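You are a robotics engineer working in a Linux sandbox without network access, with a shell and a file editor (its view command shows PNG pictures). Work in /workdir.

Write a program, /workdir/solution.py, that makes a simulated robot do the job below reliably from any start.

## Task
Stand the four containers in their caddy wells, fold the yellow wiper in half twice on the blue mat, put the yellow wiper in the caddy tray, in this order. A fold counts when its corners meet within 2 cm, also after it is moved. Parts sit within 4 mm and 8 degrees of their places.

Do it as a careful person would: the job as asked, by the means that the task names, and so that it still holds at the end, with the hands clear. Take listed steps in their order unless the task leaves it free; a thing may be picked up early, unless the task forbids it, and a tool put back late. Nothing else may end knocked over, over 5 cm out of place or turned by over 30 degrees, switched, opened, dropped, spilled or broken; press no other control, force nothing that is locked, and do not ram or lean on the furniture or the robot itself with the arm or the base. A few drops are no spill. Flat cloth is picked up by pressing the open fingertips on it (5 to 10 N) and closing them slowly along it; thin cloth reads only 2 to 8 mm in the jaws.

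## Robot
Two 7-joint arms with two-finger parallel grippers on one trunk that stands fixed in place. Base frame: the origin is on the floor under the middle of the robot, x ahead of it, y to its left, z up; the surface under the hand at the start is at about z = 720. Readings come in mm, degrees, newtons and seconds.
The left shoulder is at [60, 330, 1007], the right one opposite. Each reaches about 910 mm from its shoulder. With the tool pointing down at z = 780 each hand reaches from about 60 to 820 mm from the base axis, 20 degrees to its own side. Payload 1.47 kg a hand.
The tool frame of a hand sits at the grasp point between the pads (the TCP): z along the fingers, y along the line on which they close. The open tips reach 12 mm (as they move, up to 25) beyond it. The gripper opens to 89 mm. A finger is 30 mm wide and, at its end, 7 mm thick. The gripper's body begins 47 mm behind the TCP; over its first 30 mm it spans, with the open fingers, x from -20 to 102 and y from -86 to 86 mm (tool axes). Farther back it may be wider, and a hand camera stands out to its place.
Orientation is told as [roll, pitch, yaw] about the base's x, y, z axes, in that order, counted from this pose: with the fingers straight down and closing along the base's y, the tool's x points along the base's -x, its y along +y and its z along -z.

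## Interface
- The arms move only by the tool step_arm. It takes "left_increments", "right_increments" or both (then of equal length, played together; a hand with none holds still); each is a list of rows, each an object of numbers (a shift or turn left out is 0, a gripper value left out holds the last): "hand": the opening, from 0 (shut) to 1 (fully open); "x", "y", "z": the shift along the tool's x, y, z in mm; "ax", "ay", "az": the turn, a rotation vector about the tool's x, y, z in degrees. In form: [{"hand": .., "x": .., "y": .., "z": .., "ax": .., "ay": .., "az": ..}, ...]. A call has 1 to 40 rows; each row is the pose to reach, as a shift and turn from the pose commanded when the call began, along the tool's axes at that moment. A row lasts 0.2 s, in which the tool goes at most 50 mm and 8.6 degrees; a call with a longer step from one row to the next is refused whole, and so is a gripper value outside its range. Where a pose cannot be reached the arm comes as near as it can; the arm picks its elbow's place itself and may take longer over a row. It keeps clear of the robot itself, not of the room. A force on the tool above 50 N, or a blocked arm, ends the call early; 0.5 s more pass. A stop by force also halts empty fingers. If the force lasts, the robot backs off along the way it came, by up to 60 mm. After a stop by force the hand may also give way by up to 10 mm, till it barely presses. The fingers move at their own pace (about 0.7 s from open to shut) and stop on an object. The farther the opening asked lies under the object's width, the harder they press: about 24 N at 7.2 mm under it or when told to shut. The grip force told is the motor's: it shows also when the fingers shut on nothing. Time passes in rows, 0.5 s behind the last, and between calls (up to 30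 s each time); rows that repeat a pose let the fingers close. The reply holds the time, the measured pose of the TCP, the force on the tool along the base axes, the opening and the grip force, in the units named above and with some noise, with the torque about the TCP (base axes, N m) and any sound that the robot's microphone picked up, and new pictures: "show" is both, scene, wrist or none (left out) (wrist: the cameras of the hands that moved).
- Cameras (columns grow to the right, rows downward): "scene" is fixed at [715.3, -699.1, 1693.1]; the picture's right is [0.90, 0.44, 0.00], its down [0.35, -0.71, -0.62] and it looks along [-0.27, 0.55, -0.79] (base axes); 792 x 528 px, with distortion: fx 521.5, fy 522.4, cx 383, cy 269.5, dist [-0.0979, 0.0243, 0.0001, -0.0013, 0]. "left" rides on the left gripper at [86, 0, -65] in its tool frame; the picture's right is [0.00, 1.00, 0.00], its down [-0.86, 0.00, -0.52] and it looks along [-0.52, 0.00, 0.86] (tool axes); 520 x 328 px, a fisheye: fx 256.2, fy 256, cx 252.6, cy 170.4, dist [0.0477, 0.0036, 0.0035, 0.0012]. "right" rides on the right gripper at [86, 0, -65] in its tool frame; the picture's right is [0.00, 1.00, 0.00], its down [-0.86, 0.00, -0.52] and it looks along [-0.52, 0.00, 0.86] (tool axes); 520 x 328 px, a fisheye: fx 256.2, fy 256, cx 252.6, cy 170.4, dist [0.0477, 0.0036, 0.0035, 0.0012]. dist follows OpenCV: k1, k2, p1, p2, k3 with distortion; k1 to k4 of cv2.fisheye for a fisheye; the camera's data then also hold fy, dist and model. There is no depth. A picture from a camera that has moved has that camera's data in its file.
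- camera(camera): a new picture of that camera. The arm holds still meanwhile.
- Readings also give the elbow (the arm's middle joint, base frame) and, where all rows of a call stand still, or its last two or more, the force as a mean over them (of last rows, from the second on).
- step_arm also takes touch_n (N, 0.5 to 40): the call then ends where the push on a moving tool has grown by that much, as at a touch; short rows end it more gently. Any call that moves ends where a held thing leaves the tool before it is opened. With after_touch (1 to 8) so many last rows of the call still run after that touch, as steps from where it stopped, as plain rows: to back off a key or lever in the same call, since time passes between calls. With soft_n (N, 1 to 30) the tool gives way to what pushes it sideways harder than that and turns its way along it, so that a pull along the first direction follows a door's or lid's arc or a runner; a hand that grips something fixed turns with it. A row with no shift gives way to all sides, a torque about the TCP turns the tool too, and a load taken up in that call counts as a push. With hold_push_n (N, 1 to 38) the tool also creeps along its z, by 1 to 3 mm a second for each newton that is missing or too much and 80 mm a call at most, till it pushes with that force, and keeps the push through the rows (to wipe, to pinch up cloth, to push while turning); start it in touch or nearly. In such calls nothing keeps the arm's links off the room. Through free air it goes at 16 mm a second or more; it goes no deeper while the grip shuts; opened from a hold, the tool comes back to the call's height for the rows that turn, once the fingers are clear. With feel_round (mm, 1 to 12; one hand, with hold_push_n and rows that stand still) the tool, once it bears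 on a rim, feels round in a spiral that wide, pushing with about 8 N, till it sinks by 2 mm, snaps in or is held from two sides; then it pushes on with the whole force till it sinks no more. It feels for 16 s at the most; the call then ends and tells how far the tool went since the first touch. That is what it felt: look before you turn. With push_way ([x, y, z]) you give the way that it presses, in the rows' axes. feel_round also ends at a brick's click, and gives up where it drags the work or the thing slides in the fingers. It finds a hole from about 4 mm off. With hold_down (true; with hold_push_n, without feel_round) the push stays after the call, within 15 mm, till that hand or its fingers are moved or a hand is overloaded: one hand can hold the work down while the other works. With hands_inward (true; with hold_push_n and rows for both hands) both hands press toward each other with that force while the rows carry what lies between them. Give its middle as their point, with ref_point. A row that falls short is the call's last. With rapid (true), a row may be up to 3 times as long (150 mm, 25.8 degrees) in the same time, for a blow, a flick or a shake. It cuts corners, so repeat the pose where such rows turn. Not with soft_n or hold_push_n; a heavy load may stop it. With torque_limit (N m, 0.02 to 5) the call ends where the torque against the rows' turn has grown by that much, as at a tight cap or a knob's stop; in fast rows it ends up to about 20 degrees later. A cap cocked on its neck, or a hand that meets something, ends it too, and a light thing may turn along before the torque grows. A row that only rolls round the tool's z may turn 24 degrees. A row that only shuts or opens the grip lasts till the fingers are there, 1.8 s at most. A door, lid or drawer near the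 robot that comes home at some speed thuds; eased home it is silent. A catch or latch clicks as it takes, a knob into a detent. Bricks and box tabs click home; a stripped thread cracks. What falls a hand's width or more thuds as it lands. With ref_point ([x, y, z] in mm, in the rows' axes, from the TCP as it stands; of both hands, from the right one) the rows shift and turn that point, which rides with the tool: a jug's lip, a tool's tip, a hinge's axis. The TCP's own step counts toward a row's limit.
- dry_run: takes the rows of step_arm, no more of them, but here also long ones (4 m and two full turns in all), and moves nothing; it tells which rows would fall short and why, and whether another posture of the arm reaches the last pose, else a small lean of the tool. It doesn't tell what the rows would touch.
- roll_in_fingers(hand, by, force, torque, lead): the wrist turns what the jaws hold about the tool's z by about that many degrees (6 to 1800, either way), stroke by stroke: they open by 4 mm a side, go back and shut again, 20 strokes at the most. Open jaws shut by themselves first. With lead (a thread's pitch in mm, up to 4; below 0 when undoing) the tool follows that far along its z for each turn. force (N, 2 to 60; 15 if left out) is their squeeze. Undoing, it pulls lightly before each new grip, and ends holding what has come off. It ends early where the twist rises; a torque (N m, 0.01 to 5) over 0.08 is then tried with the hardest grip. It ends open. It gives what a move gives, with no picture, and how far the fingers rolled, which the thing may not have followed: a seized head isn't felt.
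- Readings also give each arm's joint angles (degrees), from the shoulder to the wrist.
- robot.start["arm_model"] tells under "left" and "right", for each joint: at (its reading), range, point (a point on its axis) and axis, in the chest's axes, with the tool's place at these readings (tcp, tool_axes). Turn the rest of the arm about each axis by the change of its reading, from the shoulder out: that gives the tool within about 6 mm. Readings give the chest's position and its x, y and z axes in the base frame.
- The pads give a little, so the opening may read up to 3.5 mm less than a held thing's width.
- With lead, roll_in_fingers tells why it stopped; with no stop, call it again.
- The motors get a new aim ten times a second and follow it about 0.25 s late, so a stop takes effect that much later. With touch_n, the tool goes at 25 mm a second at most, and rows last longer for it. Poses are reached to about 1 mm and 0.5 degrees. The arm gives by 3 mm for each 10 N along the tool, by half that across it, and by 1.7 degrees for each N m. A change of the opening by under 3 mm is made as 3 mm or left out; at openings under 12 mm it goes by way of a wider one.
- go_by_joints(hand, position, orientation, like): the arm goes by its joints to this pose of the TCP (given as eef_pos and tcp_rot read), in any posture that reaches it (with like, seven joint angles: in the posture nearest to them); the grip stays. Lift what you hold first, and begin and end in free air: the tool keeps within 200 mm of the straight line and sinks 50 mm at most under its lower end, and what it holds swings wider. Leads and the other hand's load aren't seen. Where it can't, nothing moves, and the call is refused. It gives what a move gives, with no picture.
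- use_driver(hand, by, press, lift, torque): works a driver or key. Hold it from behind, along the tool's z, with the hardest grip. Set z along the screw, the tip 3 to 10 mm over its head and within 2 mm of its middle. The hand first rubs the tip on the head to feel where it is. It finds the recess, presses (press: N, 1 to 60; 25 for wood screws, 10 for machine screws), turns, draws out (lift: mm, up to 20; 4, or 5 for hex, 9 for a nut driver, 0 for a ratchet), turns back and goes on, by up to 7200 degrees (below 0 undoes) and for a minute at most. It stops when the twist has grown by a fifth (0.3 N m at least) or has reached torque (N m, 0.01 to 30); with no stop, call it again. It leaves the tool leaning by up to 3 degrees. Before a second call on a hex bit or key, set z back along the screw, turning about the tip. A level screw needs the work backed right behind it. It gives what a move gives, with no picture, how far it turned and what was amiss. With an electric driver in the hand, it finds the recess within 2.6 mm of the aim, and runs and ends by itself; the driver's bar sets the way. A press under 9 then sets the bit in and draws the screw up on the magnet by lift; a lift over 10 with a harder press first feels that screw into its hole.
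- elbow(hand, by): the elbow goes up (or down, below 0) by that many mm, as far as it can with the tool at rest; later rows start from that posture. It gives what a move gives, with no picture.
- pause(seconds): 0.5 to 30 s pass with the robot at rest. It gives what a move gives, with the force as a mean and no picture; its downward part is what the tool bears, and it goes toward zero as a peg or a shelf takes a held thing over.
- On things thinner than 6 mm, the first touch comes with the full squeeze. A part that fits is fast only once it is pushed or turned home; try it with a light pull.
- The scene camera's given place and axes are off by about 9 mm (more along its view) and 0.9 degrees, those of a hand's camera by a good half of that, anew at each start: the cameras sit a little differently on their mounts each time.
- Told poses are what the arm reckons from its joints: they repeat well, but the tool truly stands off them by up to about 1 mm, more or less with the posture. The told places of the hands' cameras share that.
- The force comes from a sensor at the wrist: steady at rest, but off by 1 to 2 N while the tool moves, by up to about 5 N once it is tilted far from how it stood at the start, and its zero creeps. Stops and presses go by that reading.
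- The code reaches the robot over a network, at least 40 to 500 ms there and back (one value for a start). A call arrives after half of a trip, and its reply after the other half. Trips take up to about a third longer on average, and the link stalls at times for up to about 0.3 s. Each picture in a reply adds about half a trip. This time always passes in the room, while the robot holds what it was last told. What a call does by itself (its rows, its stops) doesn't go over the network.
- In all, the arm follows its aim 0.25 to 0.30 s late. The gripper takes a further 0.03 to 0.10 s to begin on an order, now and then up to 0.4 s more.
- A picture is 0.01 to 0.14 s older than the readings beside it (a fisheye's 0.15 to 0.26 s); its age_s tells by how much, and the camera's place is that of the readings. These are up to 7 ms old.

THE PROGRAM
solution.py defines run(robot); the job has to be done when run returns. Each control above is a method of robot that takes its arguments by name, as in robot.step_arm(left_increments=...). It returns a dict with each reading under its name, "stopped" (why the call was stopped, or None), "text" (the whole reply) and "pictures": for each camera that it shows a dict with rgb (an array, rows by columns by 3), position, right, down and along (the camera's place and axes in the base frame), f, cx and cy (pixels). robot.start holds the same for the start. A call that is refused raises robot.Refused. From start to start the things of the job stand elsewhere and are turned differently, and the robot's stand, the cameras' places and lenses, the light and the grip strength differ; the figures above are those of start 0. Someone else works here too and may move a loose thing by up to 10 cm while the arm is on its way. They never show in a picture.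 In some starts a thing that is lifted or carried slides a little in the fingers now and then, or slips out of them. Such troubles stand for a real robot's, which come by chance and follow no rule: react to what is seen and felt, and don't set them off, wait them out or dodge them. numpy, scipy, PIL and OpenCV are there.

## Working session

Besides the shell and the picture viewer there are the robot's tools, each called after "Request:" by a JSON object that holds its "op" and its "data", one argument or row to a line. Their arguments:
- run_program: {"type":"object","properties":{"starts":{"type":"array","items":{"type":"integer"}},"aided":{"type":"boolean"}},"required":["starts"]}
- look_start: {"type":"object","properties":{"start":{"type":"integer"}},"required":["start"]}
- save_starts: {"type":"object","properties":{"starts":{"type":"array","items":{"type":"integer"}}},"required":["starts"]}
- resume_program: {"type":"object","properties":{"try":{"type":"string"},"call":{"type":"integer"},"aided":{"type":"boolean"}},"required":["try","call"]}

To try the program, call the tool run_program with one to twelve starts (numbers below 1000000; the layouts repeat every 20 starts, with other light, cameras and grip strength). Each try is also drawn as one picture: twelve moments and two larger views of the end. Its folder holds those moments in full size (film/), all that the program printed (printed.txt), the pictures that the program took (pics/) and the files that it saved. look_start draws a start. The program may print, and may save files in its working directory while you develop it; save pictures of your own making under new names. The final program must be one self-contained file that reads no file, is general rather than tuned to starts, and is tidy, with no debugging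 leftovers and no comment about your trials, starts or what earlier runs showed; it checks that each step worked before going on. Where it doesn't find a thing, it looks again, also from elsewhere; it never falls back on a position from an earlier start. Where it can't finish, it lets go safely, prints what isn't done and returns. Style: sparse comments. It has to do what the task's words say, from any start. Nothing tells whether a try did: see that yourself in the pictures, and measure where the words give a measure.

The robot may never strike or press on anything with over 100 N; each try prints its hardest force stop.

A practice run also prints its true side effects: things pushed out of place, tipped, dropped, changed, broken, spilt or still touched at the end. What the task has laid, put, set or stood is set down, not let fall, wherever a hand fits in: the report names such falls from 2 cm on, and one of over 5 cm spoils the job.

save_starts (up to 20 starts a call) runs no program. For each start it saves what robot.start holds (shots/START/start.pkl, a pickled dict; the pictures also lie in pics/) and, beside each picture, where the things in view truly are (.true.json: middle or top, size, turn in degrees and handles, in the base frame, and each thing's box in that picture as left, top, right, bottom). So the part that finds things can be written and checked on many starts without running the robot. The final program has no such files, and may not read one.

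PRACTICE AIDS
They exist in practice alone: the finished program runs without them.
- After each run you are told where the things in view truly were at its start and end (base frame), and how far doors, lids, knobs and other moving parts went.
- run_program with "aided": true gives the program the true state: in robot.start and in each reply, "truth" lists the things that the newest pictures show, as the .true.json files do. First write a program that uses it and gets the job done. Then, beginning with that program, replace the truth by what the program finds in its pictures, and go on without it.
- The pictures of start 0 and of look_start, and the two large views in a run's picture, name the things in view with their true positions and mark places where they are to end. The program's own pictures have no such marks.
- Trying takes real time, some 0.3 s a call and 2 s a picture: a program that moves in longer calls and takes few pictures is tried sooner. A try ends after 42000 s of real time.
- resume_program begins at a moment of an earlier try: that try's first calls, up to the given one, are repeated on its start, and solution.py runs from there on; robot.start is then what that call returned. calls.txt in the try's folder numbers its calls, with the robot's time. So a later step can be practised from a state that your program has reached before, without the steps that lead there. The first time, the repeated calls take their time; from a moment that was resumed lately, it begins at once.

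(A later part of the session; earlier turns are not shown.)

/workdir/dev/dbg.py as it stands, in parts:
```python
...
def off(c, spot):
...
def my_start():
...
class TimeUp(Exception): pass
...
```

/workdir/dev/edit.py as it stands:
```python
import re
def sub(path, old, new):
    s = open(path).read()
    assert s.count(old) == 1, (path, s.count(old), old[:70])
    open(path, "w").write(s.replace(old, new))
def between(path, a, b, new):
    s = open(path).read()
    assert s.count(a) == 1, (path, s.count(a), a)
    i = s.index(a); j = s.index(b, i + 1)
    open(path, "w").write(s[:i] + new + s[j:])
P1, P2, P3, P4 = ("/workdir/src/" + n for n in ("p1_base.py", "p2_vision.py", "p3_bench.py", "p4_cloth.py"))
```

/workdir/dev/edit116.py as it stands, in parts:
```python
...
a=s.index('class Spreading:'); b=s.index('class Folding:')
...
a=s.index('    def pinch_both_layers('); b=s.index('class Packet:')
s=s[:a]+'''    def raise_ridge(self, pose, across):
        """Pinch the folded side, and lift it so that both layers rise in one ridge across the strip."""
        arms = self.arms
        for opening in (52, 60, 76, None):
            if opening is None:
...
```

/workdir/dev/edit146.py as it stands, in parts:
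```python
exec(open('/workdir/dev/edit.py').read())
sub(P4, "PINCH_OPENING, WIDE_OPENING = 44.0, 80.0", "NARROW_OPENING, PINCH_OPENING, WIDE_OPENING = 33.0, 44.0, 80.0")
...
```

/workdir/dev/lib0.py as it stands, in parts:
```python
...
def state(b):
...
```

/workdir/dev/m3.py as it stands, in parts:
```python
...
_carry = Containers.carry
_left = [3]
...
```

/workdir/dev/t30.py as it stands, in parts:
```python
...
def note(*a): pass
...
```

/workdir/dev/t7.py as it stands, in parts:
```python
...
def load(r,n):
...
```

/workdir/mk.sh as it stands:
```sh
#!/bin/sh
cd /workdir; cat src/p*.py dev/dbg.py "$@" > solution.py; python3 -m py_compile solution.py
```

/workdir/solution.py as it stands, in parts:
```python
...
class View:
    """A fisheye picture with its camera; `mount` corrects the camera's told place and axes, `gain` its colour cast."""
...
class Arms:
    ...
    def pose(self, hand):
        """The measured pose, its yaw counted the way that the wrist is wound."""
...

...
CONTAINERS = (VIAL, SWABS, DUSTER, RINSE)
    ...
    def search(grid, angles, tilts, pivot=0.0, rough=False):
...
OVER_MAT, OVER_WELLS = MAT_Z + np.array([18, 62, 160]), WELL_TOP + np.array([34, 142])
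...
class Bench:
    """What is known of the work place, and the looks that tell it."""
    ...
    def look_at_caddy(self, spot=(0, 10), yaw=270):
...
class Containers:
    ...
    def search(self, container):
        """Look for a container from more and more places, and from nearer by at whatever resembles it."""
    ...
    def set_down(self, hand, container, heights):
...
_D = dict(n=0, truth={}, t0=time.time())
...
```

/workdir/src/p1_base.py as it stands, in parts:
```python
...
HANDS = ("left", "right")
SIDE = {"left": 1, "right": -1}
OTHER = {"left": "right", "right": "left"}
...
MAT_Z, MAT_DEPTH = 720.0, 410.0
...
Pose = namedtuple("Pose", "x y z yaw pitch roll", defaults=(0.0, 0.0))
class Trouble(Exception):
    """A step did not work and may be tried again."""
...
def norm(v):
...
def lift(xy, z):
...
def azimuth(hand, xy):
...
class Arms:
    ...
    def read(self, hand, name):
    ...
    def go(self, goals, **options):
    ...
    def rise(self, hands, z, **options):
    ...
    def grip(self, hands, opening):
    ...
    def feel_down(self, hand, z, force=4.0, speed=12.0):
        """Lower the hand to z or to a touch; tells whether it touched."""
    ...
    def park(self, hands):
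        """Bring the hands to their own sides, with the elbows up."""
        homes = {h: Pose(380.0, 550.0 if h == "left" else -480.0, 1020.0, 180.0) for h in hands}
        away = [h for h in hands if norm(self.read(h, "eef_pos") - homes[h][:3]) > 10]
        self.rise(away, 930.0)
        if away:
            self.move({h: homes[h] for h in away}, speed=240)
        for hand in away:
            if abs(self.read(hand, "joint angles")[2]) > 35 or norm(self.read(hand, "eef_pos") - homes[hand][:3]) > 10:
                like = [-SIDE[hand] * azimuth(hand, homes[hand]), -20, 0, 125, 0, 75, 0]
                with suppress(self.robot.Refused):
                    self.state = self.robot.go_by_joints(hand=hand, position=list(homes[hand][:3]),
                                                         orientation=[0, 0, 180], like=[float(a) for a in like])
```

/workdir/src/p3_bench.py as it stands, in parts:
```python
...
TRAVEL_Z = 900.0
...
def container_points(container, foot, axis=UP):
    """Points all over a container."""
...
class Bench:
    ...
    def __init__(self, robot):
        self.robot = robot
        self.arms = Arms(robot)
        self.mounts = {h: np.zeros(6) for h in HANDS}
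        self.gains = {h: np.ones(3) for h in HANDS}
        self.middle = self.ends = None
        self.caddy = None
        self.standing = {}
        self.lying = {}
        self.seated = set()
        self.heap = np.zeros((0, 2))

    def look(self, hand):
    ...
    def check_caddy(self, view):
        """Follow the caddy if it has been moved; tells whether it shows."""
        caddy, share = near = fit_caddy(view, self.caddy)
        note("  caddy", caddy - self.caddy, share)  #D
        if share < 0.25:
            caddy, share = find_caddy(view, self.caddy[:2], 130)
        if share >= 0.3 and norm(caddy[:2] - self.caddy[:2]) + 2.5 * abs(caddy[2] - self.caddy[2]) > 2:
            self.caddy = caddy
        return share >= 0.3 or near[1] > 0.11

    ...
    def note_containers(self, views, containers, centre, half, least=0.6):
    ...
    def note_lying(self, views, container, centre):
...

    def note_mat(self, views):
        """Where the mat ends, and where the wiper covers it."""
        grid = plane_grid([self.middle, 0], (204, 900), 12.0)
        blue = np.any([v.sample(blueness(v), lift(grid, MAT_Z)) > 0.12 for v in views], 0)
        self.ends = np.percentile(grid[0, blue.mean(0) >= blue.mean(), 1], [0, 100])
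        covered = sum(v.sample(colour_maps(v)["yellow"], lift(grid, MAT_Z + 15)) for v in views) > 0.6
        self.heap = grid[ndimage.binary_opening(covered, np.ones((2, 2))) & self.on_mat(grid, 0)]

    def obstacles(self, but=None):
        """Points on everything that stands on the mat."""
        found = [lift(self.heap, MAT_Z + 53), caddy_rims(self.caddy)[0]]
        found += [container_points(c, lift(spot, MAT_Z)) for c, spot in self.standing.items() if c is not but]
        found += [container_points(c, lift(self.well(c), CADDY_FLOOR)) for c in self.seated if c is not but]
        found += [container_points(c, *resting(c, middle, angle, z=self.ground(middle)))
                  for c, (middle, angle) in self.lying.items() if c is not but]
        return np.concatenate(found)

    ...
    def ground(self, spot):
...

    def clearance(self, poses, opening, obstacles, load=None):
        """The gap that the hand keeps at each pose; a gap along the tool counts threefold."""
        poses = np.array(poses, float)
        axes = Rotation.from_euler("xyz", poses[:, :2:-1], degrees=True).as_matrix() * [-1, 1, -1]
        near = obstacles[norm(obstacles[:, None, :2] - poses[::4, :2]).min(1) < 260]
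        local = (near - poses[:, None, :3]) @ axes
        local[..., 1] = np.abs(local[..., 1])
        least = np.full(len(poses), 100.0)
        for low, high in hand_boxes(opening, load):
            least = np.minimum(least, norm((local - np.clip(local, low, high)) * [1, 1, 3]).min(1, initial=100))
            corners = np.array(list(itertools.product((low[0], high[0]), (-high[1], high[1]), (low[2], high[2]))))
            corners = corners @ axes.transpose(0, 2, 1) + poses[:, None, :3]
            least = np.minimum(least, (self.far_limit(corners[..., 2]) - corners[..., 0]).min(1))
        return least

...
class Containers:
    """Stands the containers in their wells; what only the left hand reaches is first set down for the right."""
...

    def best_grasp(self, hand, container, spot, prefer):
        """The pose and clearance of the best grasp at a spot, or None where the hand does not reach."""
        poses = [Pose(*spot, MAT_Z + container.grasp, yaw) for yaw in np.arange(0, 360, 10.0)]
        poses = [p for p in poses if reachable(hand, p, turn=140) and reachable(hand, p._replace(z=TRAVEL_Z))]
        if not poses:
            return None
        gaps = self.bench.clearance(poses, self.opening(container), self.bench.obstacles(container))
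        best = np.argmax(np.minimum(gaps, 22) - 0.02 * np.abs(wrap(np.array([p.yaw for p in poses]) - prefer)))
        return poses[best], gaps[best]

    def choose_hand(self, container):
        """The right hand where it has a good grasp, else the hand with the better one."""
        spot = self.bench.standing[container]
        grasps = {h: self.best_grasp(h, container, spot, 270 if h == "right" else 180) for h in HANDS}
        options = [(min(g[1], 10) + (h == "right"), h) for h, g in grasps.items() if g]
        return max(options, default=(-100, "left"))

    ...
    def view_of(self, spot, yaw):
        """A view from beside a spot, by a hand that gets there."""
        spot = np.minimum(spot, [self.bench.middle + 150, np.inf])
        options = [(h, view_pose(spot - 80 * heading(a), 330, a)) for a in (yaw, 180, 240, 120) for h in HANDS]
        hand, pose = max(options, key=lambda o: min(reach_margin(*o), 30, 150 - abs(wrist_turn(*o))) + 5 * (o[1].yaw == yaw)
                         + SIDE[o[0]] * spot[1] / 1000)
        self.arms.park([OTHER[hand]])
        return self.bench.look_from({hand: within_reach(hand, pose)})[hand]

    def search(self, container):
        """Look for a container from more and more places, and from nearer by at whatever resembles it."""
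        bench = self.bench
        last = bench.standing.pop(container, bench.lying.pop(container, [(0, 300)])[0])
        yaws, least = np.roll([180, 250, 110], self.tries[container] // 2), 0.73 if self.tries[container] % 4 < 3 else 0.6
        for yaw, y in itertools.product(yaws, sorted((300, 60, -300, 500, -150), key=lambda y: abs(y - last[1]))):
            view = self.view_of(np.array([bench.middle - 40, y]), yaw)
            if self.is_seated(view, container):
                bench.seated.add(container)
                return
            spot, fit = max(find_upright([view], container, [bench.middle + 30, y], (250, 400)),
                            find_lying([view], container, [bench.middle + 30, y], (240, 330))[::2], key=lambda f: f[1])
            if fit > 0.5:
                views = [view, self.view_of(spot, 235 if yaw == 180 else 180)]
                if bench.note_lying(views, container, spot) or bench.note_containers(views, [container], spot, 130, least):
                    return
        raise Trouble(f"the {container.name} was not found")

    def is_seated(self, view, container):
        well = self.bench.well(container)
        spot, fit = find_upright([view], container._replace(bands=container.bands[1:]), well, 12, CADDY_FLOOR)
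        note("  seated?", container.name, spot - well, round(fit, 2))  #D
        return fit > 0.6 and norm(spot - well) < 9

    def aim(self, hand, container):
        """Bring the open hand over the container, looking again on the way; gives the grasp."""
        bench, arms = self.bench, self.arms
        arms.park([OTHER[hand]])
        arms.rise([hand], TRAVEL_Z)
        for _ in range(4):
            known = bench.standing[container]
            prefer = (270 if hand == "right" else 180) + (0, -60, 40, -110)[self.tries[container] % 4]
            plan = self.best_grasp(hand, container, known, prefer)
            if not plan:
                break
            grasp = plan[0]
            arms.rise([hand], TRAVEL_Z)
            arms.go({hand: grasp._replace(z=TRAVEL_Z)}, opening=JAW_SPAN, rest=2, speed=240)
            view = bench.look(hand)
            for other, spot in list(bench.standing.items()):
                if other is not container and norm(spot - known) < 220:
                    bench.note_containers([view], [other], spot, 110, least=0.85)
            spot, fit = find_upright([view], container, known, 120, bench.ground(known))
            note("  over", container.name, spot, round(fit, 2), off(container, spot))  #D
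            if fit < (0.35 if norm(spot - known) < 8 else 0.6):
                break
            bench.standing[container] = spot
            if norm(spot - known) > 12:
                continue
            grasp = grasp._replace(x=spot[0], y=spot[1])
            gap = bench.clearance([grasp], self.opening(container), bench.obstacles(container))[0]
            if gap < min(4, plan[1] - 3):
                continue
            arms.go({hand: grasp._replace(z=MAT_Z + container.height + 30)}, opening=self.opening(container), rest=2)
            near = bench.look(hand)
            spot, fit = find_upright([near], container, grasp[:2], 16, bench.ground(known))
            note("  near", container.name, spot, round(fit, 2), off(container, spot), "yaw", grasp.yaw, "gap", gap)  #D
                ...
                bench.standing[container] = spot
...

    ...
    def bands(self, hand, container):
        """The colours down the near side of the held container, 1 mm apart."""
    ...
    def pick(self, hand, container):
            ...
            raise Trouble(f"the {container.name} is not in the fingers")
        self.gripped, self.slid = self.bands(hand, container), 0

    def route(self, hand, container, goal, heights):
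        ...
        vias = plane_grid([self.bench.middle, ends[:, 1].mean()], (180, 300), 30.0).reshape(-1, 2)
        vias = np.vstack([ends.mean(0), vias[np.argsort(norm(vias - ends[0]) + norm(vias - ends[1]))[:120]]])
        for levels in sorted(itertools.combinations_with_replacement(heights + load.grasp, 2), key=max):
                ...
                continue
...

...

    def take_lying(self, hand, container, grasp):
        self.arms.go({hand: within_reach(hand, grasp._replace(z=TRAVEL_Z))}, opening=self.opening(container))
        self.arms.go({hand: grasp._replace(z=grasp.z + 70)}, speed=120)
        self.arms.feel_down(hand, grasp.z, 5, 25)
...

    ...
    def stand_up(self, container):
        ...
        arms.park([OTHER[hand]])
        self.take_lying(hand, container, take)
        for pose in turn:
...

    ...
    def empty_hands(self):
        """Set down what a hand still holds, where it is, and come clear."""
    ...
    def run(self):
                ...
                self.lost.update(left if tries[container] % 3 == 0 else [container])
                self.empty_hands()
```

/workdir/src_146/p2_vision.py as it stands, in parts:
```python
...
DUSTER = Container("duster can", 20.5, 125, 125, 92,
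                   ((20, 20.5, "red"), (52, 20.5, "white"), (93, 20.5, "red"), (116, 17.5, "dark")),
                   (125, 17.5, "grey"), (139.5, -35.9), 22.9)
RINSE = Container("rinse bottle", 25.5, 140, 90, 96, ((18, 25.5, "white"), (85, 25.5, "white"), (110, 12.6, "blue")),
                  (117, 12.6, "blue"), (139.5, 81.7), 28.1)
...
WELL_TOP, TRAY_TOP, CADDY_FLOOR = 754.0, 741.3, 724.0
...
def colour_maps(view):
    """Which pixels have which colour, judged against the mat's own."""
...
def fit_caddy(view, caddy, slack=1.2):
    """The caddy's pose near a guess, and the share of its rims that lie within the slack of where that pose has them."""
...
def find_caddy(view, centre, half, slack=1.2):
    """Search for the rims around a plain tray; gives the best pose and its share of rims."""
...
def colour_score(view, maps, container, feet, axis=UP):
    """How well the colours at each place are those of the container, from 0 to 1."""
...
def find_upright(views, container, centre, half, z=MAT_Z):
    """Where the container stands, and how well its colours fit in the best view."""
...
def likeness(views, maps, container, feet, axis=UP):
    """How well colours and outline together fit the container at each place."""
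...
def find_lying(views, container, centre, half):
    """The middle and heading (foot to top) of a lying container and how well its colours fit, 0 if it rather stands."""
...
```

View /workdir/dev/m.png

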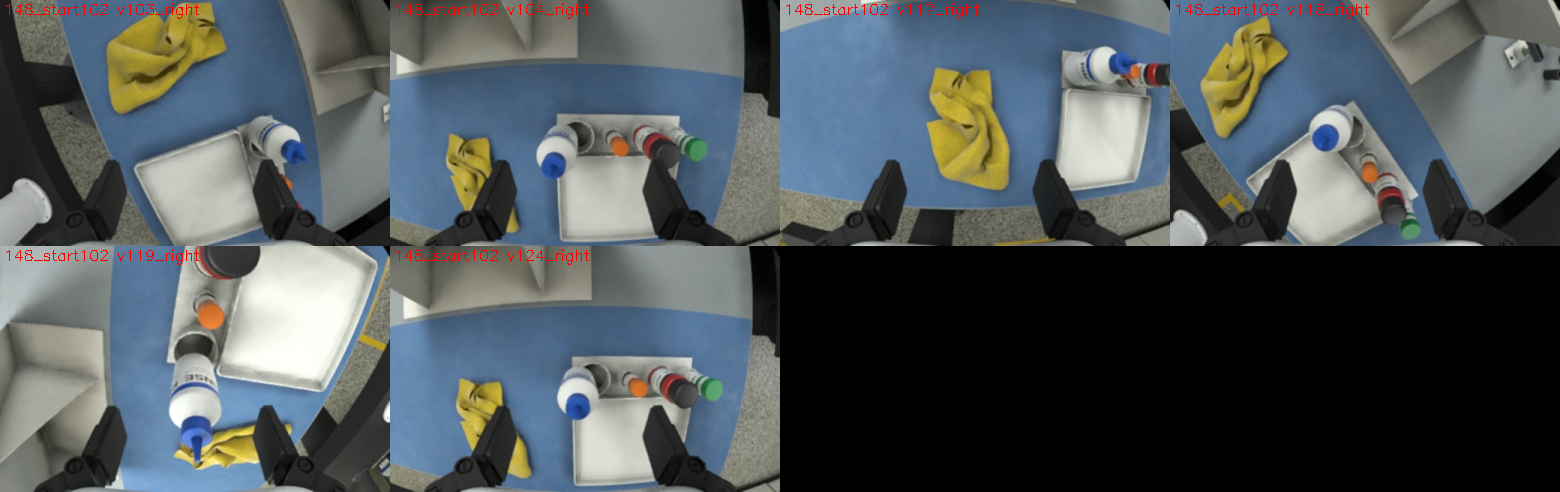

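```bash
cd /workdir && cat > /tmp/e1.py <<'E'
exec(open('/workdir/dev/edit.py').read())
# posture
sub(P1, '''            if abs(self.read(hand, "joint angles")[2]) > 35 or norm(self.read(hand, "eef_pos") - homes[hand][:3]) > 10:
                like = [-SIDE[hand] * azimuth(hand, homes[hand]), -20, 0, 125, 0, 75, 0]
''', '''            like = [-SIDE[hand] * azimuth(hand, homes[hand]), -20, 0, 125, 0, 75, 0]
            twisted = np.abs(self.read(hand, "joint angles") - like)
            if twisted[2] > 35 or twisted.max() > 70 or norm(self.read(hand, "eef_pos") - homes[hand][:3]) > 10:
''')
# perched
sub(P3, '''        self.seated = set()
''', '''        self.seated = set()
        self.perched = set()
''')
sub(P3, '''        if share < 0.25:
            caddy, share = find_caddy(view, self.caddy[:2], 130)
        if share >= 0.3 and''', '''        if share < 0.35:
            caddy, share = max(near, fit_caddy(view, caddy), find_caddy(view, self.caddy[:2], 130), key=lambda fit: fit[1])
            note("  caddy anew", caddy - self.caddy, share)  #D
        if share >= 0.3 and''')
sub(P3, '''    def note_mat(self, views):''', '''    def note_perched(self, views, container):
        """Tells whether a container has landed upright on the rim of its well."""
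        maps, well = [colour_maps(v) for v in views], self.well(container)
        high, low = (lift([find_upright(views, container, well, half, z)[0]], z) for half, z in ((28, WELL_TOP), (80, MAT_Z)))
        fit = min(colour_score(v, m, container, high)[0] for v, m in zip(views, maps))
        note("  perched?", container.name, high[0, :2] - well, fit, likeness(views, maps, container, high)[0], likeness(views, maps, container, low)[0], off(container, high[0, :2]))  #D
        if fit > 0.7 and likeness(views, maps, container, high) > likeness(views, maps, container, low) + 0.1:
            self.standing[container] = high[0, :2]
            self.perched.add(container)
        return container in self.perched

    def note_mat(self, views):''')
sub(P3, '''container_points(c, lift(spot, MAT_Z)) for c, spot''', '''container_points(c, lift(spot, self.level(c))) for c, spot''')
sub(P3, '''    def clearance(self, poses''', '''    def level(self, container):
        return WELL_TOP if container in self.perched else self.ground(self.standing[container])

    def clearance(self, poses''')
sub(P3, '''    def best_grasp(self, hand, container, spot, prefer):''', '''    def best_grasp(self, hand, container, spot, prefer, level=MAT_Z):''')
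sub(P3, '''Pose(*spot, MAT_Z + container.grasp, yaw) for yaw in np.arange(0, 360, 10.0)]''', '''Pose(*spot, level + container.grasp, yaw) for yaw in np.arange(0, 360, 10.0)]''')
sub(P3, '''        spot = self.bench.standing[container]
        grasps = {h: self.best_grasp(h, container, spot, 270 if h == "right" else 180) for h in HANDS}
''', '''        if container in self.bench.perched:
            return 11, "right"
        spot = self.bench.standing[container]
        grasps = {h: self.best_grasp(h, container, spot, 270 if h == "right" else 180) for h in HANDS}
''')
between(P3, '''        last = bench.standing.pop(container, bench.lying.pop''', '''    def is_seated(''', '''        bench.perched.discard(container)
        last, tries = bench.standing.pop(container, bench.lying.pop(container, [(0, 300)])[0]), self.tries[container]
        yaws, least = np.roll([180, 250, 110], tries // 2), 0.73 if tries % 4 < 3 else 0.6
        for yaw, y in itertools.product(yaws, sorted((300, 60, -300, 500, -150), key=lambda y: abs(y - last[1]))):
            view = self.view_of(np.array([bench.middle - 40, y]), yaw)
            if self.is_seated(view, container):
                bench.seated.add(container)
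                return
            spot, fit = max(find_upright([view], container, [bench.middle + 30, y], (250, 400)),
                            find_lying([view], container, [bench.middle + 30, y], (240, 330))[::2], key=lambda f: f[1])
            if fit > 0.5:
                views = [view, self.view_of(spot, 235 if yaw == 180 else 180)]
                if (tries % 4 < 3 and bench.note_perched(views, container) or bench.note_lying(views, container, spot)
                        or bench.note_containers(views, [container], spot, 130, least)):
                    return
        self.tries[container] += 2
        raise Trouble(f"the {container.name} was not found")

''')
sub(P3, '''        arms.park([OTHER[hand]])
        arms.rise([hand], TRAVEL_Z)
        for _ in range(4):
            known = bench.standing[container]
''', '''        arms.park([OTHER[hand]])
        for _ in range(4):
            known, level = bench.standing[container], bench.level(container)
''')
sub(P3, '''            plan = self.best_grasp(hand, container, known, prefer)
            if not plan:
                break
            grasp = plan[0]
            arms.rise([hand], TRAVEL_Z)
            arms.go({hand: grasp._replace(z=TRAVEL_Z)}, opening''', '''            plan = self.best_grasp(hand, container, known, prefer, level)
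            if not plan:
                break
            grasp, travel = plan[0], TRAVEL_Z + level - MAT_Z
            arms.rise([hand], travel)
            arms.go({hand: grasp._replace(z=travel)}, opening''')
sub(P3, "container, known, 120, bench.ground(known))", "container, known, 120, level)")
sub(P3, "grasp._replace(z=MAT_Z + container.height + 30)", "grasp._replace(z=level + container.height + 30)")
sub(P3, "container, grasp[:2], 16, bench.ground(known))", "container, grasp[:2], 16, level)")
sub(P3, '''        self.gripped, self.slid = self.bands(hand, container), 0
''', '''        self.bench.perched.discard(container)
        self.gripped, self.slid = self.bands(hand, container), 0
''')
sub(P3, "norm(vias - ends[1]))[:120]]", "norm(vias - ends[1]))[:200]]")
sub(P3, '''    def take_lying(self, hand, container, grasp):
''', '''    def take_lying(self, hand, container, grasp):
        self.arms.park([OTHER[hand]])
''')
sub(P3, '''        arms.park([OTHER[hand]])
        self.take_lying(hand, container, take)''', '''        self.take_lying(hand, container, take)''')
sub(P3, '''                self.empty_hands()
''', '''                self.empty_hands()
                self.arms.park(HANDS)
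''')
E
python3 /tmp/e1.py && ./mk.sh dev/m3.py && grep -n "def stand(" -A18 src/p3_bench.py && cat dev/t30.py | head -40
```

```text
536:    def stand(self, container):
537-        bench = self.bench
538-        if self.choose_hand(container)[1] == "left":
539-            self.pick("left", container)
540-            self.set_down("left", container, OVER_MAT)
541-        self.pick("right", container)
542-        if self.insert(container):
543-            self.let_go("right", container)
544-            bench.standing.pop(container)
545-            bench.seated.add(container)
546-        else:
547-            note("TROUBLE not inserted", container.name)  #D
548-            self.set_down("right", container, OVER_WELLS)
549-            bench.look_at_caddy()
550-
551-    def confirm(self):
552-        """Look at the wells, from a second side too where a container does not show."""
553-        bench = self.bench
554-        doubtful = set(bench.seated)
import sys,os,time,collections
os.makedirs('/tmp/mock_start0',exist_ok=True); os.chdir('/tmp/mock_start0')
exec(open('/workdir/solution.py').read())
def note(*a): pass
MATS=[(480,20),(430,-80),(530,-130),(480,-80),(480,70),(480,-30),(430,20),(580,-80),(630,-30),(430,70),(530,-30),(430,-130)]
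rng=np.random.default_rng(int(sys.argv[1]))
class R: start={}
class Stop(Exception): pass
res=collections.Counter(); worst=0
for mx,my in MATS:
  for k in range(14):
    B=Bench(R()); B.middle=mx; B.caddy=np.array([mx-60,my-310,0.]); c=CONTAINERS[rng.integers(4)]
    B.seated=set(CONTAINERS)-{c}; B.ends=np.array([my-600.,my+600.])
    hc=np.array([mx+rng.uniform(-80,15),my+rng.uniform(-40,55)]); g=plane_grid(hc,110,12.).reshape(-1,2); B.heap=g[norm(g-hc)<108]
    where=k%2
    while True:
        m=B.caddy[:2]+rng.uniform(-1,1,2)*[70,80] if where else np.array([mx,my])+rng.uniform(-1,1,2)*[190,560]
        a=rng.uniform(0,360); pts=container_points(c,*resting(c,m,a,z=B.ground(m)))
        if norm(pts[:,None,:2]-B.obstacles()[:,:2]).min()>5: break
    B.lying[c]=m,a; C=Containers(B)
    def stop(hand,c,grasp): raise Stop(hand,np.round(grasp))
    C.take_lying=stop; t=time.time()
    try:
        if C.raisers(c,m,a): r='direct'; C.lying_grasps(c)
        else: C.lay_for_raising(c)
    except Stop as e:
        g=[x for x in C.lying_grasps(c) if x[0]==e.args[0] and abs(x[1].yaw-e.args[1][3])<1][0][2]; r='laid'
        if g<2: print('gap',mx,my,c.name,m.round()-[mx,my],round(a),round(g),[round(x[2]) for x in C.lying_grasps(c)]); r='tight'
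    except Trouble as e: r='fail'; print(mx,my,c.name,m.round(),round(a),e)
    res[r]+=1; worst=max(worst,time.time()-t)
print(res,worst)
```

```bash
cd /workdir && cat > /tmp/e2.py <<'E'
exec(open('/workdir/dev/edit.py').read())
sub(P3, '''            self.set_down("right", container, OVER_WELLS)
            bench.look_at_caddy()
''', '''            self.set_down("right", container, OVER_WELLS)
        # Feeling for the well may have dragged the caddy along.
        if norm(self.arms.pose("right")[:2] - bench.well(container)) > 2.5:
            bench.look_at_caddy()
''')
E
python3 /tmp/e2.py && ./mk.sh dev/m3.py && cat > dev/t31.py <<'E'
import sys,os,time,glob,re
os.makedirs('/tmp/mock_start0',exist_ok=True); os.chdir('/tmp/mock_start0')
exec(open('/workdir/solution.py').read())
out=[]
def note(*a): out.append(a)
class R: start={}
for d in sorted(glob.glob('/workdir/runs/'+sys.argv[1])):
    if not os.path.exists(d+'/bench.pkl'): continue
    B=Bench(R()); B.mounts,B.middle,B.caddy,B.heap,B.gains,B.ends=pickle.load(open(d+'/bench.pkl','rb'))
    def view(n):
        f=glob.glob(d+'/v%03d_*.pkl'%n)[0]; p,m,t=pickle.load(open(f,'rb')); h=f.split('_')[-1][:-4]
        for x in t or []: _D['truth'][x['name']]=x
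        return View(p,m,B.gains[h])
    L=open(d+'/log.txt').read().split('\n')
    for i,l in enumerate(L):
        if l.startswith('  lying?') and any(m.startswith('  seated?') for m in L[i-3:i]):
            c=next(c for c in CONTAINERS if c.name in l); n=int(re.search(r"'v(\d+)'",l).group(1))
            B.perched=set(); r=B.note_perched([view(n-1),view(n)],c); a=out[-1]
            if a[3]>0.5: print(d[-12:],n,c.name,r,a[2],'%.2f %.2f %.2f'%a[3:6],a[6][1],_D['truth'][c.name]['centre'],_D['truth'][c.name].get('tilt'))
E
(python3 dev/t31.py '148_start102' & python3 dev/t31.py '148_start8*' & python3 dev/t31.py '148_start9*' & python3 dev/t31.py '146_*'; wait)
```

```text
148_start102 104 rinse bottle True [-0.4 23.7] 0.95 2.37 1.26 [0.4, -1.0] [608.0, -335.0, 824.0] 0
148_start102 118 rinse bottle True [-0.9 24.4] 0.92 2.30 1.35 [-0.1, 0.7] [608.0, -336.0, 824.0] 0
148_start102 124 rinse bottle True [-0.7 23.8] 0.92 2.35 1.24 [0.1, 0.1] [608.0, -336.0, 824.0] 0
148_start102 127 rinse bottle True [-0.7 23.8] 0.94 2.39 1.25 [0.1, 0.1] [608.0, -336.0, 824.0] 0
148_start102 130 rinse bottle True [-0.7 24.1] 0.97 2.42 1.31 [0.1, 0.4] [608.0, -336.0, 824.0] 0
148_start102 134 rinse bottle True [-0.6 23.8] 0.94 2.35 1.33 [0.2, 0.1] [608.0, -336.0, 824.0] 0
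148_start102 156 rinse bottle True [-0.9 24.1] 0.92 2.29 1.34 [-0.1, 0.4] [608.0, -336.0, 824.0] 0
148_start102 159 rinse bottle True [-0.9 23.4] 0.98 2.46 1.12 [-0.2, -0.3] [608.0, -336.0, 824.0] 0
148_start102 162 rinse bottle True [-0.7 23.6] 0.97 2.44 1.09 [0.1, -0.1] [608.0, -336.0, 824.0] 0
```

```bash
cd /workdir && cat > dev/m4.py <<'E'
_left[0] = 2
_carry2 = Containers.carry
_perch = [{0: RINSE, 1: DUSTER}.get(my_start() % 5)]
def carry2(self, hand, container, goal, heights):
    if hand == "right" and heights is OVER_WELLS and container is _perch[0]:
        _perch[0] = None; _left[0] = max(_left[0] - 1, 0)
        goal = goal._replace(y=goal.y + (14 if container is RINSE else 0), x=goal.x - (0 if container is RINSE else 10))
        _carry(self, hand, container, goal, heights)
        self.arms.feel_down(hand, goal.z + 20, 3)
        self.arms.grip([hand], 2 * container.radius + 14)
        raise Trouble("test perch")
    _carry2(self, hand, container, goal, heights)
Containers.carry = carry2
_eh = Containers.empty_hands
def eh(self):
    _eh(self)
    if self.arms.state["t"] > 900: raise TimeUp()
Containers.empty_hands = eh
E
./mk.sh dev/m3.py dev/m4.py
```

```text
(no output)
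```

Request:
{"op": "run_program", "data": {
  "starts": [64,65,66,67,68,69,70,71,72,73,74,75],
  "aided": true
}}

```text
start 64: the program ran to its end; ended at 404 s after 224 calls; force stops 0; side effects: none; picture: runs/149_start64/film.png
truly, at the start (base frame, mm): rinse bottle middle [343.0, 574.0, 790.0], turned -36.0 degrees; swab canister middle [376.0, 434.0, 773.0], turned 156.0 degrees; duster can middle [426.0, 246.0, 782.0], turned -12.0 degrees; lens fluid vial middle [636.0, 189.0, 764.0], turned 6.0 degrees; yellow wiper middle [407.0, 59.0, 734.0], its own corners [[439.0, 111.0, 721.0], [511.0, 81.0, 739.0], [327.0, -43.0, 721.0], [357.0, 141.0, 721.0]], 33% lying open; blue mat top [480.0, 70.0, 720.0], turned -90.0 degrees; caddy tray top [420.0, -240.0, 724.0], turned -90.0 degrees; wipe-down caddy middle [456.0, -240.0, 737.0], turned -90.0 degrees; laser line leaflet middle [791.0, 50.0, 853.0], turned 90.0 degrees
truly, at the end (base frame, mm): rinse bottle middle [560.0, -159.0, 794.0], turned -37.0 degrees; swab canister middle [560.0, -336.0, 777.0], turned 156.0 degrees; duster can middle [560.0, -276.0, 786.0], turned -108.0 degrees; lens fluid vial middle [561.0, -221.0, 768.0], turned 6.0 degrees; yellow wiper middle [407.0, 59.0, 734.0], its own corners [[439.0, 111.0, 721.0], [511.0, 81.0, 739.0], [327.0, -43.0, 721.0], [357.0, 141.0, 721.0]], 33% lying open; blue mat top [480.0, 70.0, 720.0], turned -90.0 degrees; caddy tray top [420.0, -240.0, 724.0], turned -90.0 degrees; wipe-down caddy middle [456.0, -240.0, 737.0], turned -90.0 degrees
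Not done: the wiper does not lie folded in the tray.

start 65: the program ran to its end; ended at 361 s after 236 calls; force stops 0; side effects: none; picture: runs/149_start65/film.png
truly, at the start (base frame, mm): rinse bottle middle [411.0, 227.0, 790.0], turned -65.0 degrees; swab canister middle [332.0, 317.0, 773.0], turned 1.0 degrees; duster can middle [348.0, 412.0, 782.0], turned 9.0 degrees; lens fluid vial middle [419.0, 354.0, 764.0], turned 172.0 degrees; yellow wiper middle [429.0, -39.0, 734.0], its own corners [[459.0, 0.0, 721.0], [528.0, -42.0, 733.0], [341.0, -135.0, 721.0], [395.0, 35.0, 721.0]], 30% lying open; blue mat top [480.0, -30.0, 720.0], turned -90.0 degrees; caddy tray top [420.0, -340.0, 724.0], turned -90.0 degrees; laser line leaflet middle [791.0, -50.0, 853.0], turned 90.0 degrees; wipe-down caddy middle [456.0, -340.0, 737.0], turned -90.0 degrees
truly, at the end (base frame, mm): rinse bottle middle [566.0, -259.0, 794.0], turned -59.0 degrees; swab canister middle [564.0, -439.0, 777.0], turned 3.0 degrees; duster can middle [566.0, -378.0, 786.0], turned 10.0 degrees; lens fluid vial middle [565.0, -323.0, 768.0], turned 160.0 degrees; yellow wiper middle [429.0, -39.0, 734.0], its own corners [[459.0, 0.0, 721.0], [528.0, -42.0, 733.0], [341.0, -135.0, 721.0], [395.0, 35.0, 721.0]], 30% lying open; blue mat top [480.0, -30.0, 720.0], turned -90.0 degrees; caddy tray top [426.0, -341.0, 724.0], turned -90.0 degrees; wipe-down caddy middle [462.0, -342.0, 737.0], turned -90.0 degrees
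Not done: the wiper does not lie folded in the tray.

start 66: the program ran to its end; ended at 278 s after 167 calls; force stops 0; side effects: none; picture: runs/149_start66/film.png
truly, at the start (base frame, mm): rinse bottle middle [402.0, 107.0, 790.0], turned -30.0 degrees; swab canister middle [481.0, 242.0, 773.0], turned 169.0 degrees; duster can middle [234.0, 170.0, 782.0], turned 155.0 degrees; lens fluid vial middle [296.0, 182.0, 764.0], turned -133.0 degrees; yellow wiper middle [373.0, -86.0, 734.0], its own corners [[412.0, -49.0, 721.0], [462.0, -110.0, 733.0], [278.0, -150.0, 721.0], [330.0, -8.0, 721.0]], 30% lying open; blue mat top [430.0, -80.0, 720.0], turned -90.0 degrees; caddy tray top [370.0, -390.0, 724.0], turned -90.0 degrees; wipe-down caddy middle [406.0, -390.0, 737.0], turned -90.0 degrees; laser line leaflet middle [741.0, -100.0, 853.0], turned 90.0 degrees
truly, at the end (base frame, mm): rinse bottle middle [510.0, -308.0, 794.0], turned -29.0 degrees; swab canister middle [509.0, -486.0, 777.0], turned -127.0 degrees; duster can middle [537.0, -424.0, 801.0], turned -159.0 degrees; lens fluid vial middle [510.0, -369.0, 768.0], turned 47.0 degrees; yellow wiper middle [373.0, -86.0, 734.0], its own corners [[412.0, -49.0, 721.0], [462.0, -110.0, 733.0], [278.0, -150.0, 721.0], [330.0, -8.0, 721.0]], 30% lying open; blue mat top [430.0, -80.0, 720.0], turned -90.0 degrees; caddy tray top [370.0, -390.0, 724.0], turned -90.0 degrees; wipe-down caddy middle [406.0, -390.0, 737.0], turned -90.0 degrees
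Not done: the wiper does not lie folded in the tray.

start 67: the program ran to its end; ended at 914 s after 455 calls; force stops 1, the hardest at 54 N; side effects: none; picture: runs/149_start67/film.png
truly, at the start (base frame, mm): rinse bottle middle [607.0, 231.0, 790.0], turned -11.0 degrees; swab canister middle [372.0, 426.0, 773.0], turned -63.0 degrees; duster can middle [385.0, 156.0, 782.0], turned -163.0 degrees; lens fluid vial middle [570.0, 149.0, 764.0], turned 13.0 degrees; yellow wiper middle [453.0, -56.0, 735.0], its own corners [[494.0, -26.0, 721.0], [547.0, -91.0, 743.0], [344.0, -120.0, 721.0], [435.0, 29.0, 721.0]], 31% lying open; blue mat top [480.0, -30.0, 720.0], turned -90.0 degrees; caddy tray top [420.0, -340.0, 724.0], turned -90.0 degrees; wipe-down caddy middle [456.0, -340.0, 737.0], turned -90.0 degrees; laser line leaflet middle [791.0, -50.0, 853.0], turned 90.0 degrees; slide mount middle [941.0, -330.0, 756.0], turned 180.0 degrees
truly, at the end (base frame, mm): rinse bottle middle [736.0, -288.0, 746.0], turned 17.0 degrees; swab canister middle [564.0, -431.0, 777.0], turned -63.0 degrees; duster can middle [563.0, -371.0, 786.0], turned -54.0 degrees; lens fluid vial middle [562.0, -314.0, 768.0], turned -103.0 degrees; yellow wiper middle [447.0, -59.0, 732.0], its own corners [[496.0, -32.0, 721.0], [536.0, -102.0, 721.0], [340.0, -124.0, 721.0], [427.0, 30.0, 721.0]], 32% lying open; blue mat top [480.0, -30.0, 720.0], turned -90.0 degrees; caddy tray top [422.0, -336.0, 724.0], turned -89.0 degrees; wipe-down caddy middle [458.0, -336.0, 737.0], turned -89.0 degrees; laser line leaflet middle [791.0, -50.0, 853.0], turned 90.0 degrees; slide mount middle [941.0, -330.0, 756.0], turned 180.0 degrees;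 cradle mount middle [1003.0, -330.0, 758.0], turned 90.0 degrees; post socket middle [1010.0, -420.0, 741.0], turned 90.0 degrees

start 68: the program ran to its end; ended at 638 s after 338 calls; force stops 0; side effects: none; picture: runs/149_start68/film.png
truly, at the start (base frame, mm): rinse bottle middle [385.0, 395.0, 790.0], turned 132.0 degrees; swab canister middle [558.0, 196.0, 773.0], turned -23.0 degrees; duster can middle [613.0, 354.0, 782.0], turned -7.0 degrees; lens fluid vial middle [450.0, 501.0, 764.0], turned -173.0 degrees; yellow wiper middle [450.0, 49.0, 735.0], its own corners [[500.0, 98.0, 721.0], [548.0, 21.0, 739.0], [340.0, -13.0, 721.0], [441.0, 128.0, 721.0]], 30% lying open; blue mat top [430.0, 20.0, 720.0], turned -90.0 degrees; caddy tray top [370.0, -290.0, 724.0], turned -90.0 degrees; wipe-down caddy middle [406.0, -290.0, 737.0], turned -90.0 degrees
truly, at the end (base frame, mm): rinse bottle middle [510.0, -209.0, 794.0], turned 133.0 degrees; swab canister middle [734.0, -316.0, 736.0], turned -27.0 degrees; duster can middle [510.0, -328.0, 786.0], turned -27.0 degrees; lens fluid vial middle [511.0, -270.0, 768.0], turned 9.0 degrees; yellow wiper middle [450.0, 49.0, 735.0], its own corners [[500.0, 98.0, 721.0], [548.0, 21.0, 739.0], [340.0, -13.0, 721.0], [441.0, 128.0, 721.0]], 30% lying open; blue mat top [430.0, 20.0, 720.0], turned -90.0 degrees; caddy tray top [370.0, -290.0, 724.0], turned -90.0 degrees; wipe-down caddy middle [406.0, -290.0, 737.0], turned -90.0 degrees
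Not done: the swab canister does not stand in its well; the wiper does not lie folded in the tray.

start 69: the program ran to its end; ended at 502 s after 256 calls; force stops 0; side effects: none; picture: runs/149_start69/film.png
truly, at the start (base frame, mm): rinse bottle middle [328.0, 243.0, 790.0], turned 29.0 degrees; swab canister middle [602.0, 323.0, 773.0], turned 162.0 degrees; duster can middle [406.0, 232.0, 782.0], turned -95.0 degrees; lens fluid vial middle [314.0, 409.0, 764.0], turned 160.0 degrees; yellow wiper middle [424.0, 18.0, 734.0], its own corners [[455.0, 95.0, 721.0], [523.0, 17.0, 737.0], [347.0, -81.0, 721.0], [370.0, 85.0, 721.0]], 31% lying open; blue mat top [480.0, 20.0, 720.0], turned -90.0 degrees; caddy tray top [420.0, -290.0, 724.0], turned -90.0 degrees; wipe-down caddy middle [456.0, -290.0, 737.0], turned -90.0 degrees; laser line leaflet middle [791.0, 0.0, 853.0], turned 90.0 degrees
truly, at the end (base frame, mm): rinse bottle middle [559.0, -210.0, 794.0], turned 27.0 degrees; swab canister middle [558.0, -387.0, 777.0], turned 162.0 degrees; duster can middle [559.0, -327.0, 786.0], turned 57.0 degrees; lens fluid vial middle [560.0, -271.0, 768.0], turned 23.0 degrees; yellow wiper middle [437.0, 2.0, 734.0], its own corners [[508.0, 84.0, 721.0], [533.0, -17.0, 734.0], [342.0, -84.0, 721.0], [371.0, 85.0, 721.0]], 32% lying open; blue mat top [480.0, 20.0, 720.0], turned -90.0 degrees; caddy tray top [419.0, -290.0, 724.0], turned -90.0 degrees; wipe-down caddy middle [455.0, -290.0, 737.0], turned -90.0 degrees
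Not done: the wiper does not lie folded in the tray.

start 70: the program ran to its end; ended at 936 s after 490 calls; force stops 0; side effects: none; picture: runs/149_start70/film.png
truly, at the start (base frame, mm): rinse bottle middle [489.0, 323.0, 790.0], turned 167.0 degrees; swab canister middle [549.0, 109.0, 773.0], turned 19.0 degrees; duster can middle [368.0, 360.0, 782.0], turned -30.0 degrees; lens fluid vial middle [503.0, 161.0, 764.0], turned -130.0 degrees; yellow wiper middle [430.0, -32.0, 737.0], its own corners [[449.0, 29.0, 721.0], [531.0, -13.0, 735.0], [369.0, -139.0, 721.0], [372.0, 30.0, 721.0]], 30% lying open; blue mat top [480.0, -30.0, 720.0], turned -90.0 degrees; caddy tray top [420.0, -340.0, 724.0], turned -90.0 degrees; wipe-down caddy middle [456.0, -340.0, 737.0], turned -90.0 degrees; laser line leaflet middle [791.0, -50.0, 853.0], turned 90.0 degrees; slide mount middle [941.0, -330.0, 756.0], turned 180.0 degrees
truly, at the end (base frame, mm): rinse bottle middle [562.0, -260.0, 794.0], turned -84.0 degrees; swab canister middle [559.0, -439.0, 777.0], turned 170.0 degrees; duster can middle [559.0, -379.0, 786.0], turned -55.0 degrees; lens fluid vial middle [491.0, 152.0, 732.0], turned -137.0 degrees; yellow wiper middle [430.0, -32.0, 737.0], its own corners [[449.0, 29.0, 721.0], [531.0, -12.0, 732.0], [369.0, -139.0, 721.0], [372.0, 30.0, 721.0]], 30% lying open; blue mat top [480.0, -30.0, 720.0], turned -90.0 degrees; caddy tray top [420.0, -341.0, 724.0], turned -91.0 degrees; wipe-down caddy middle [456.0, -341.0, 737.0], turned -91.0 degrees; laser line leaflet middle [794.0, -51.0, 853.0], turned 91.0 degrees

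start 71: the program ran to its end; ended at 852 s after 438 calls; force stops 0; side effects: wk tube on the floor; picture: runs/149_start71/film.png
truly, at the start (base frame, mm): rinse bottle middle [325.0, 71.0, 790.0], turned 104.0 degrees; swab canister middle [535.0, 246.0, 773.0], turned 48.0 degrees; duster can middle [408.0, 229.0, 782.0], turned 72.0 degrees; lens fluid vial middle [556.0, 65.0, 764.0], turned -154.0 degrees; yellow wiper middle [420.0, -60.0, 735.0], its own corners [[440.0, -10.0, 721.0], [520.0, -27.0, 735.0], [356.0, -165.0, 721.0], [357.0, 6.0, 721.0]], 31% lying open; blue mat top [430.0, -80.0, 720.0], turned -90.0 degrees; caddy tray top [370.0, -390.0, 724.0], turned -90.0 degrees; wipe-down caddy middle [406.0, -390.0, 737.0], turned -90.0 degrees; laser line leaflet middle [741.0, -100.0, 853.0], turned 90.0 degrees; slide mount middle [891.0, -380.0, 756.0], turned 180.0 degrees
truly, at the end (base frame, mm): rinse bottle middle [510.0, -311.0, 794.0], turned 103.0 degrees; duster can middle [509.0, -431.0, 786.0], turned -135.0 degrees; lens fluid vial middle [508.0, -374.0, 768.0], turned 19.0 degrees; yellow wiper middle [420.0, -60.0, 735.0], its own corners [[440.0, -10.0, 721.0], [520.0, -27.0, 735.0], [356.0, -165.0, 721.0], [357.0, 6.0, 721.0]], 31% lying open; blue mat top [430.0, -80.0, 720.0], turned -90.0 degrees; caddy tray top [369.0, -392.0, 724.0], turned -91.0 degrees; wipe-down caddy middle [405.0, -392.0, 737.0], turned -91.0 degrees
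Not done: the swab canister does not stand in its well; the wiper does not lie folded in the tray.

start 72: the program ran to its end; ended at 906 s after 460 calls; force stops 0; side effects: none; picture: runs/149_start72/film.png
truly, at the start (base frame, mm): rinse bottle middle [627.0, 77.0, 790.0], turned -165.0 degrees; swab canister middle [665.0, 244.0, 773.0], turned -160.0 degrees; duster can middle [514.0, 211.0, 782.0], turned -150.0 degrees; lens fluid vial middle [526.0, 380.0, 764.0], turned -162.0 degrees; yellow wiper middle [501.0, -25.0, 735.0], its own corners [[545.0, 47.0, 721.0], [588.0, -50.0, 729.0], [402.0, -99.0, 722.0], [487.0, 52.0, 722.0]], 29% lying open; blue mat top [580.0, -80.0, 720.0], turned -90.0 degrees; caddy tray top [520.0, -390.0, 724.0], turned -90.0 degrees; wipe-down caddy middle [556.0, -390.0, 737.0], turned -90.0 degrees; laser line leaflet middle [891.0, -100.0, 853.0], turned 90.0 degrees
truly, at the end (base frame, mm): rinse bottle middle [656.0, -180.0, 790.0], turned -148.0 degrees; swab canister middle [722.0, -391.0, 750.0], turned -85.0 degrees; duster can middle [528.0, 175.0, 741.0], turned 45.0 degrees; lens fluid vial middle [660.0, -369.0, 768.0], turned 116.0 degrees; yellow wiper middle [501.0, -25.0, 735.0], its own corners [[545.0, 47.0, 721.0], [588.0, -50.0, 729.0], [402.0, -99.0, 722.0], [487.0, 52.0, 722.0]], 29% lying open; blue mat top [580.0, -80.0, 720.0], turned -90.0 degrees; caddy tray top [520.0, -390.0, 724.0], turned -90.0 degrees; wipe-down caddy middle [556.0, -390.0, 737.0], turned -90.0 degrees; laser line leaflet middle [891.0, -100.0, 853.0], turned 90.0 degrees

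start 73: the program ran to its end; ended at 736 s after 431 calls; force stops 0; side effects: none; picture: runs/149_start73/film.png
truly, at the start (base frame, mm): rinse bottle middle [541.0, 324.0, 790.0], turned 76.0 degrees; swab canister middle [665.0, 438.0, 773.0], turned 163.0 degrees; duster can middle [573.0, 107.0, 782.0], turned 47.0 degrees; lens fluid vial middle [525.0, 190.0, 764.0], turned 122.0 degrees; yellow wiper middle [642.0, -35.0, 736.0], its own corners [[656.0, 39.0, 721.0], [734.0, -16.0, 743.0], [582.0, -142.0, 721.0], [589.0, 25.0, 721.0]], 29% lying open; blue mat top [630.0, -30.0, 720.0], turned -90.0 degrees; caddy tray top [570.0, -340.0, 724.0], turned -90.0 degrees; wipe-down caddy middle [606.0, -340.0, 737.0], turned -90.0 degrees
truly, at the end (base frame, mm): rinse bottle middle [716.0, -259.0, 794.0], turned 135.0 degrees; swab canister middle [713.0, -439.0, 777.0], turned -136.0 degrees; duster can middle [714.0, -379.0, 786.0], turned 145.0 degrees; lens fluid vial middle [715.0, -322.0, 768.0], turned -129.0 degrees; yellow wiper middle [641.0, -36.0, 735.0], its own corners [[656.0, 39.0, 721.0], [734.0, -15.0, 742.0], [582.0, -140.0, 721.0], [589.0, 27.0, 721.0]], 30% lying open; blue mat top [630.0, -30.0, 720.0], turned -90.0 degrees; caddy tray top [574.0, -340.0, 724.0], turned -91.0 degrees; wipe-down caddy middle [610.0, -340.0, 737.0], turned -91.0 degrees
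Not done: the wiper does not lie folded in the tray.

start 74: the program ran to its end; ended at 842 s after 434 calls; force stops 0; side effects: none; picture: runs/149_start74/film.png
truly, at the start (base frame, mm): rinse bottle middle [330.0, 550.0, 790.0], turned 102.0 degrees; swab canister middle [303.0, 318.0, 773.0], turned -148.0 degrees; duster can middle [529.0, 470.0, 782.0], turned -180.0 degrees; lens fluid vial middle [405.0, 590.0, 764.0], turned -7.0 degrees; yellow wiper middle [399.0, 60.0, 734.0], its own corners [[440.0, 83.0, 721.0], [490.0, 24.0, 740.0], [284.0, 4.0, 721.0], [403.0, 140.0, 721.0]], 29% lying open; blue mat top [430.0, 70.0, 720.0], turned -90.0 degrees; caddy tray top [370.0, -240.0, 724.0], turned -90.0 degrees; laser line leaflet middle [741.0, 50.0, 853.0], turned 90.0 degrees; wipe-down caddy middle [406.0, -240.0, 737.0], turned -90.0 degrees
truly, at the end (base frame, mm): rinse bottle middle [511.0, -159.0, 794.0], turned 100.0 degrees; swab canister middle [509.0, -337.0, 777.0], turned -48.0 degrees; duster can middle [510.0, -277.0, 786.0], turned -179.0 degrees; lens fluid vial middle [510.0, -221.0, 768.0], turned 142.0 degrees; yellow wiper middle [496.0, 126.0, 734.0], its own corners [[497.0, 48.0, 721.0], [391.0, 25.0, 721.0], [532.0, 241.0, 724.0], [555.0, 160.0, 721.0]], 34% lying open; blue mat top [430.0, 70.0, 720.0], turned -90.0 degrees; caddy tray top [370.0, -240.0, 724.0], turned -90.0 degrees; wipe-down caddy middle [406.0, -240.0, 737.0], turned -90.0 degrees
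Not done: the wiper does not lie folded in the tray.

start 75: the program ran to its end; ended at 910 s after 494 calls; force stops 0; side effects: none; picture: runs/149_start75/film.png
truly, at the start (base frame, mm): rinse bottle middle [551.0, 261.0, 790.0], turned 93.0 degrees; swab canister middle [402.0, 114.0, 773.0], turned -44.0 degrees; duster can middle [542.0, 188.0, 782.0], turned -153.0 degrees; lens fluid vial middle [307.0, 248.0, 764.0], turned 148.0 degrees; yellow wiper middle [467.0, -33.0, 734.0], its own corners [[512.0, 5.0, 721.0], [570.0, -52.0, 736.0], [359.0, -89.0, 722.0], [457.0, 53.0, 721.0]], 31% lying open; blue mat top [480.0, -30.0, 720.0], turned -90.0 degrees; caddy tray top [420.0, -340.0, 724.0], turned -90.0 degrees; wipe-down caddy middle [456.0, -340.0, 737.0], turned -90.0 degrees; laser line leaflet middle [791.0, -50.0, 853.0], turned 90.0 degrees
truly, at the end (base frame, mm): rinse bottle middle [557.0, -291.0, 807.0], turned 89.0 degrees; swab canister middle [554.0, -440.0, 777.0], turned 22.0 degrees; duster can middle [586.0, -151.0, 782.0], turned -4.0 degrees; lens fluid vial middle [555.0, -327.0, 769.0], turned 157.0 degrees; yellow wiper middle [467.0, -33.0, 734.0], its own corners [[512.0, 5.0, 721.0], [570.0, -52.0, 736.0], [359.0, -89.0, 722.0], [457.0, 53.0, 721.0]], 31% lying open; blue mat top [480.0, -30.0, 720.0], turned -90.0 degrees; caddy tray top [415.0, -344.0, 724.0], turned -90.0 degrees; wipe-down caddy middle [451.0, -344.0, 737.0], turned -90.0 degrees; laser line leaflet middle [791.0, -50.0, 853.0], turned 90.0 degrees; slide mount middle [941.0, -330.0, 756.0], turned 180.0 degrees
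```

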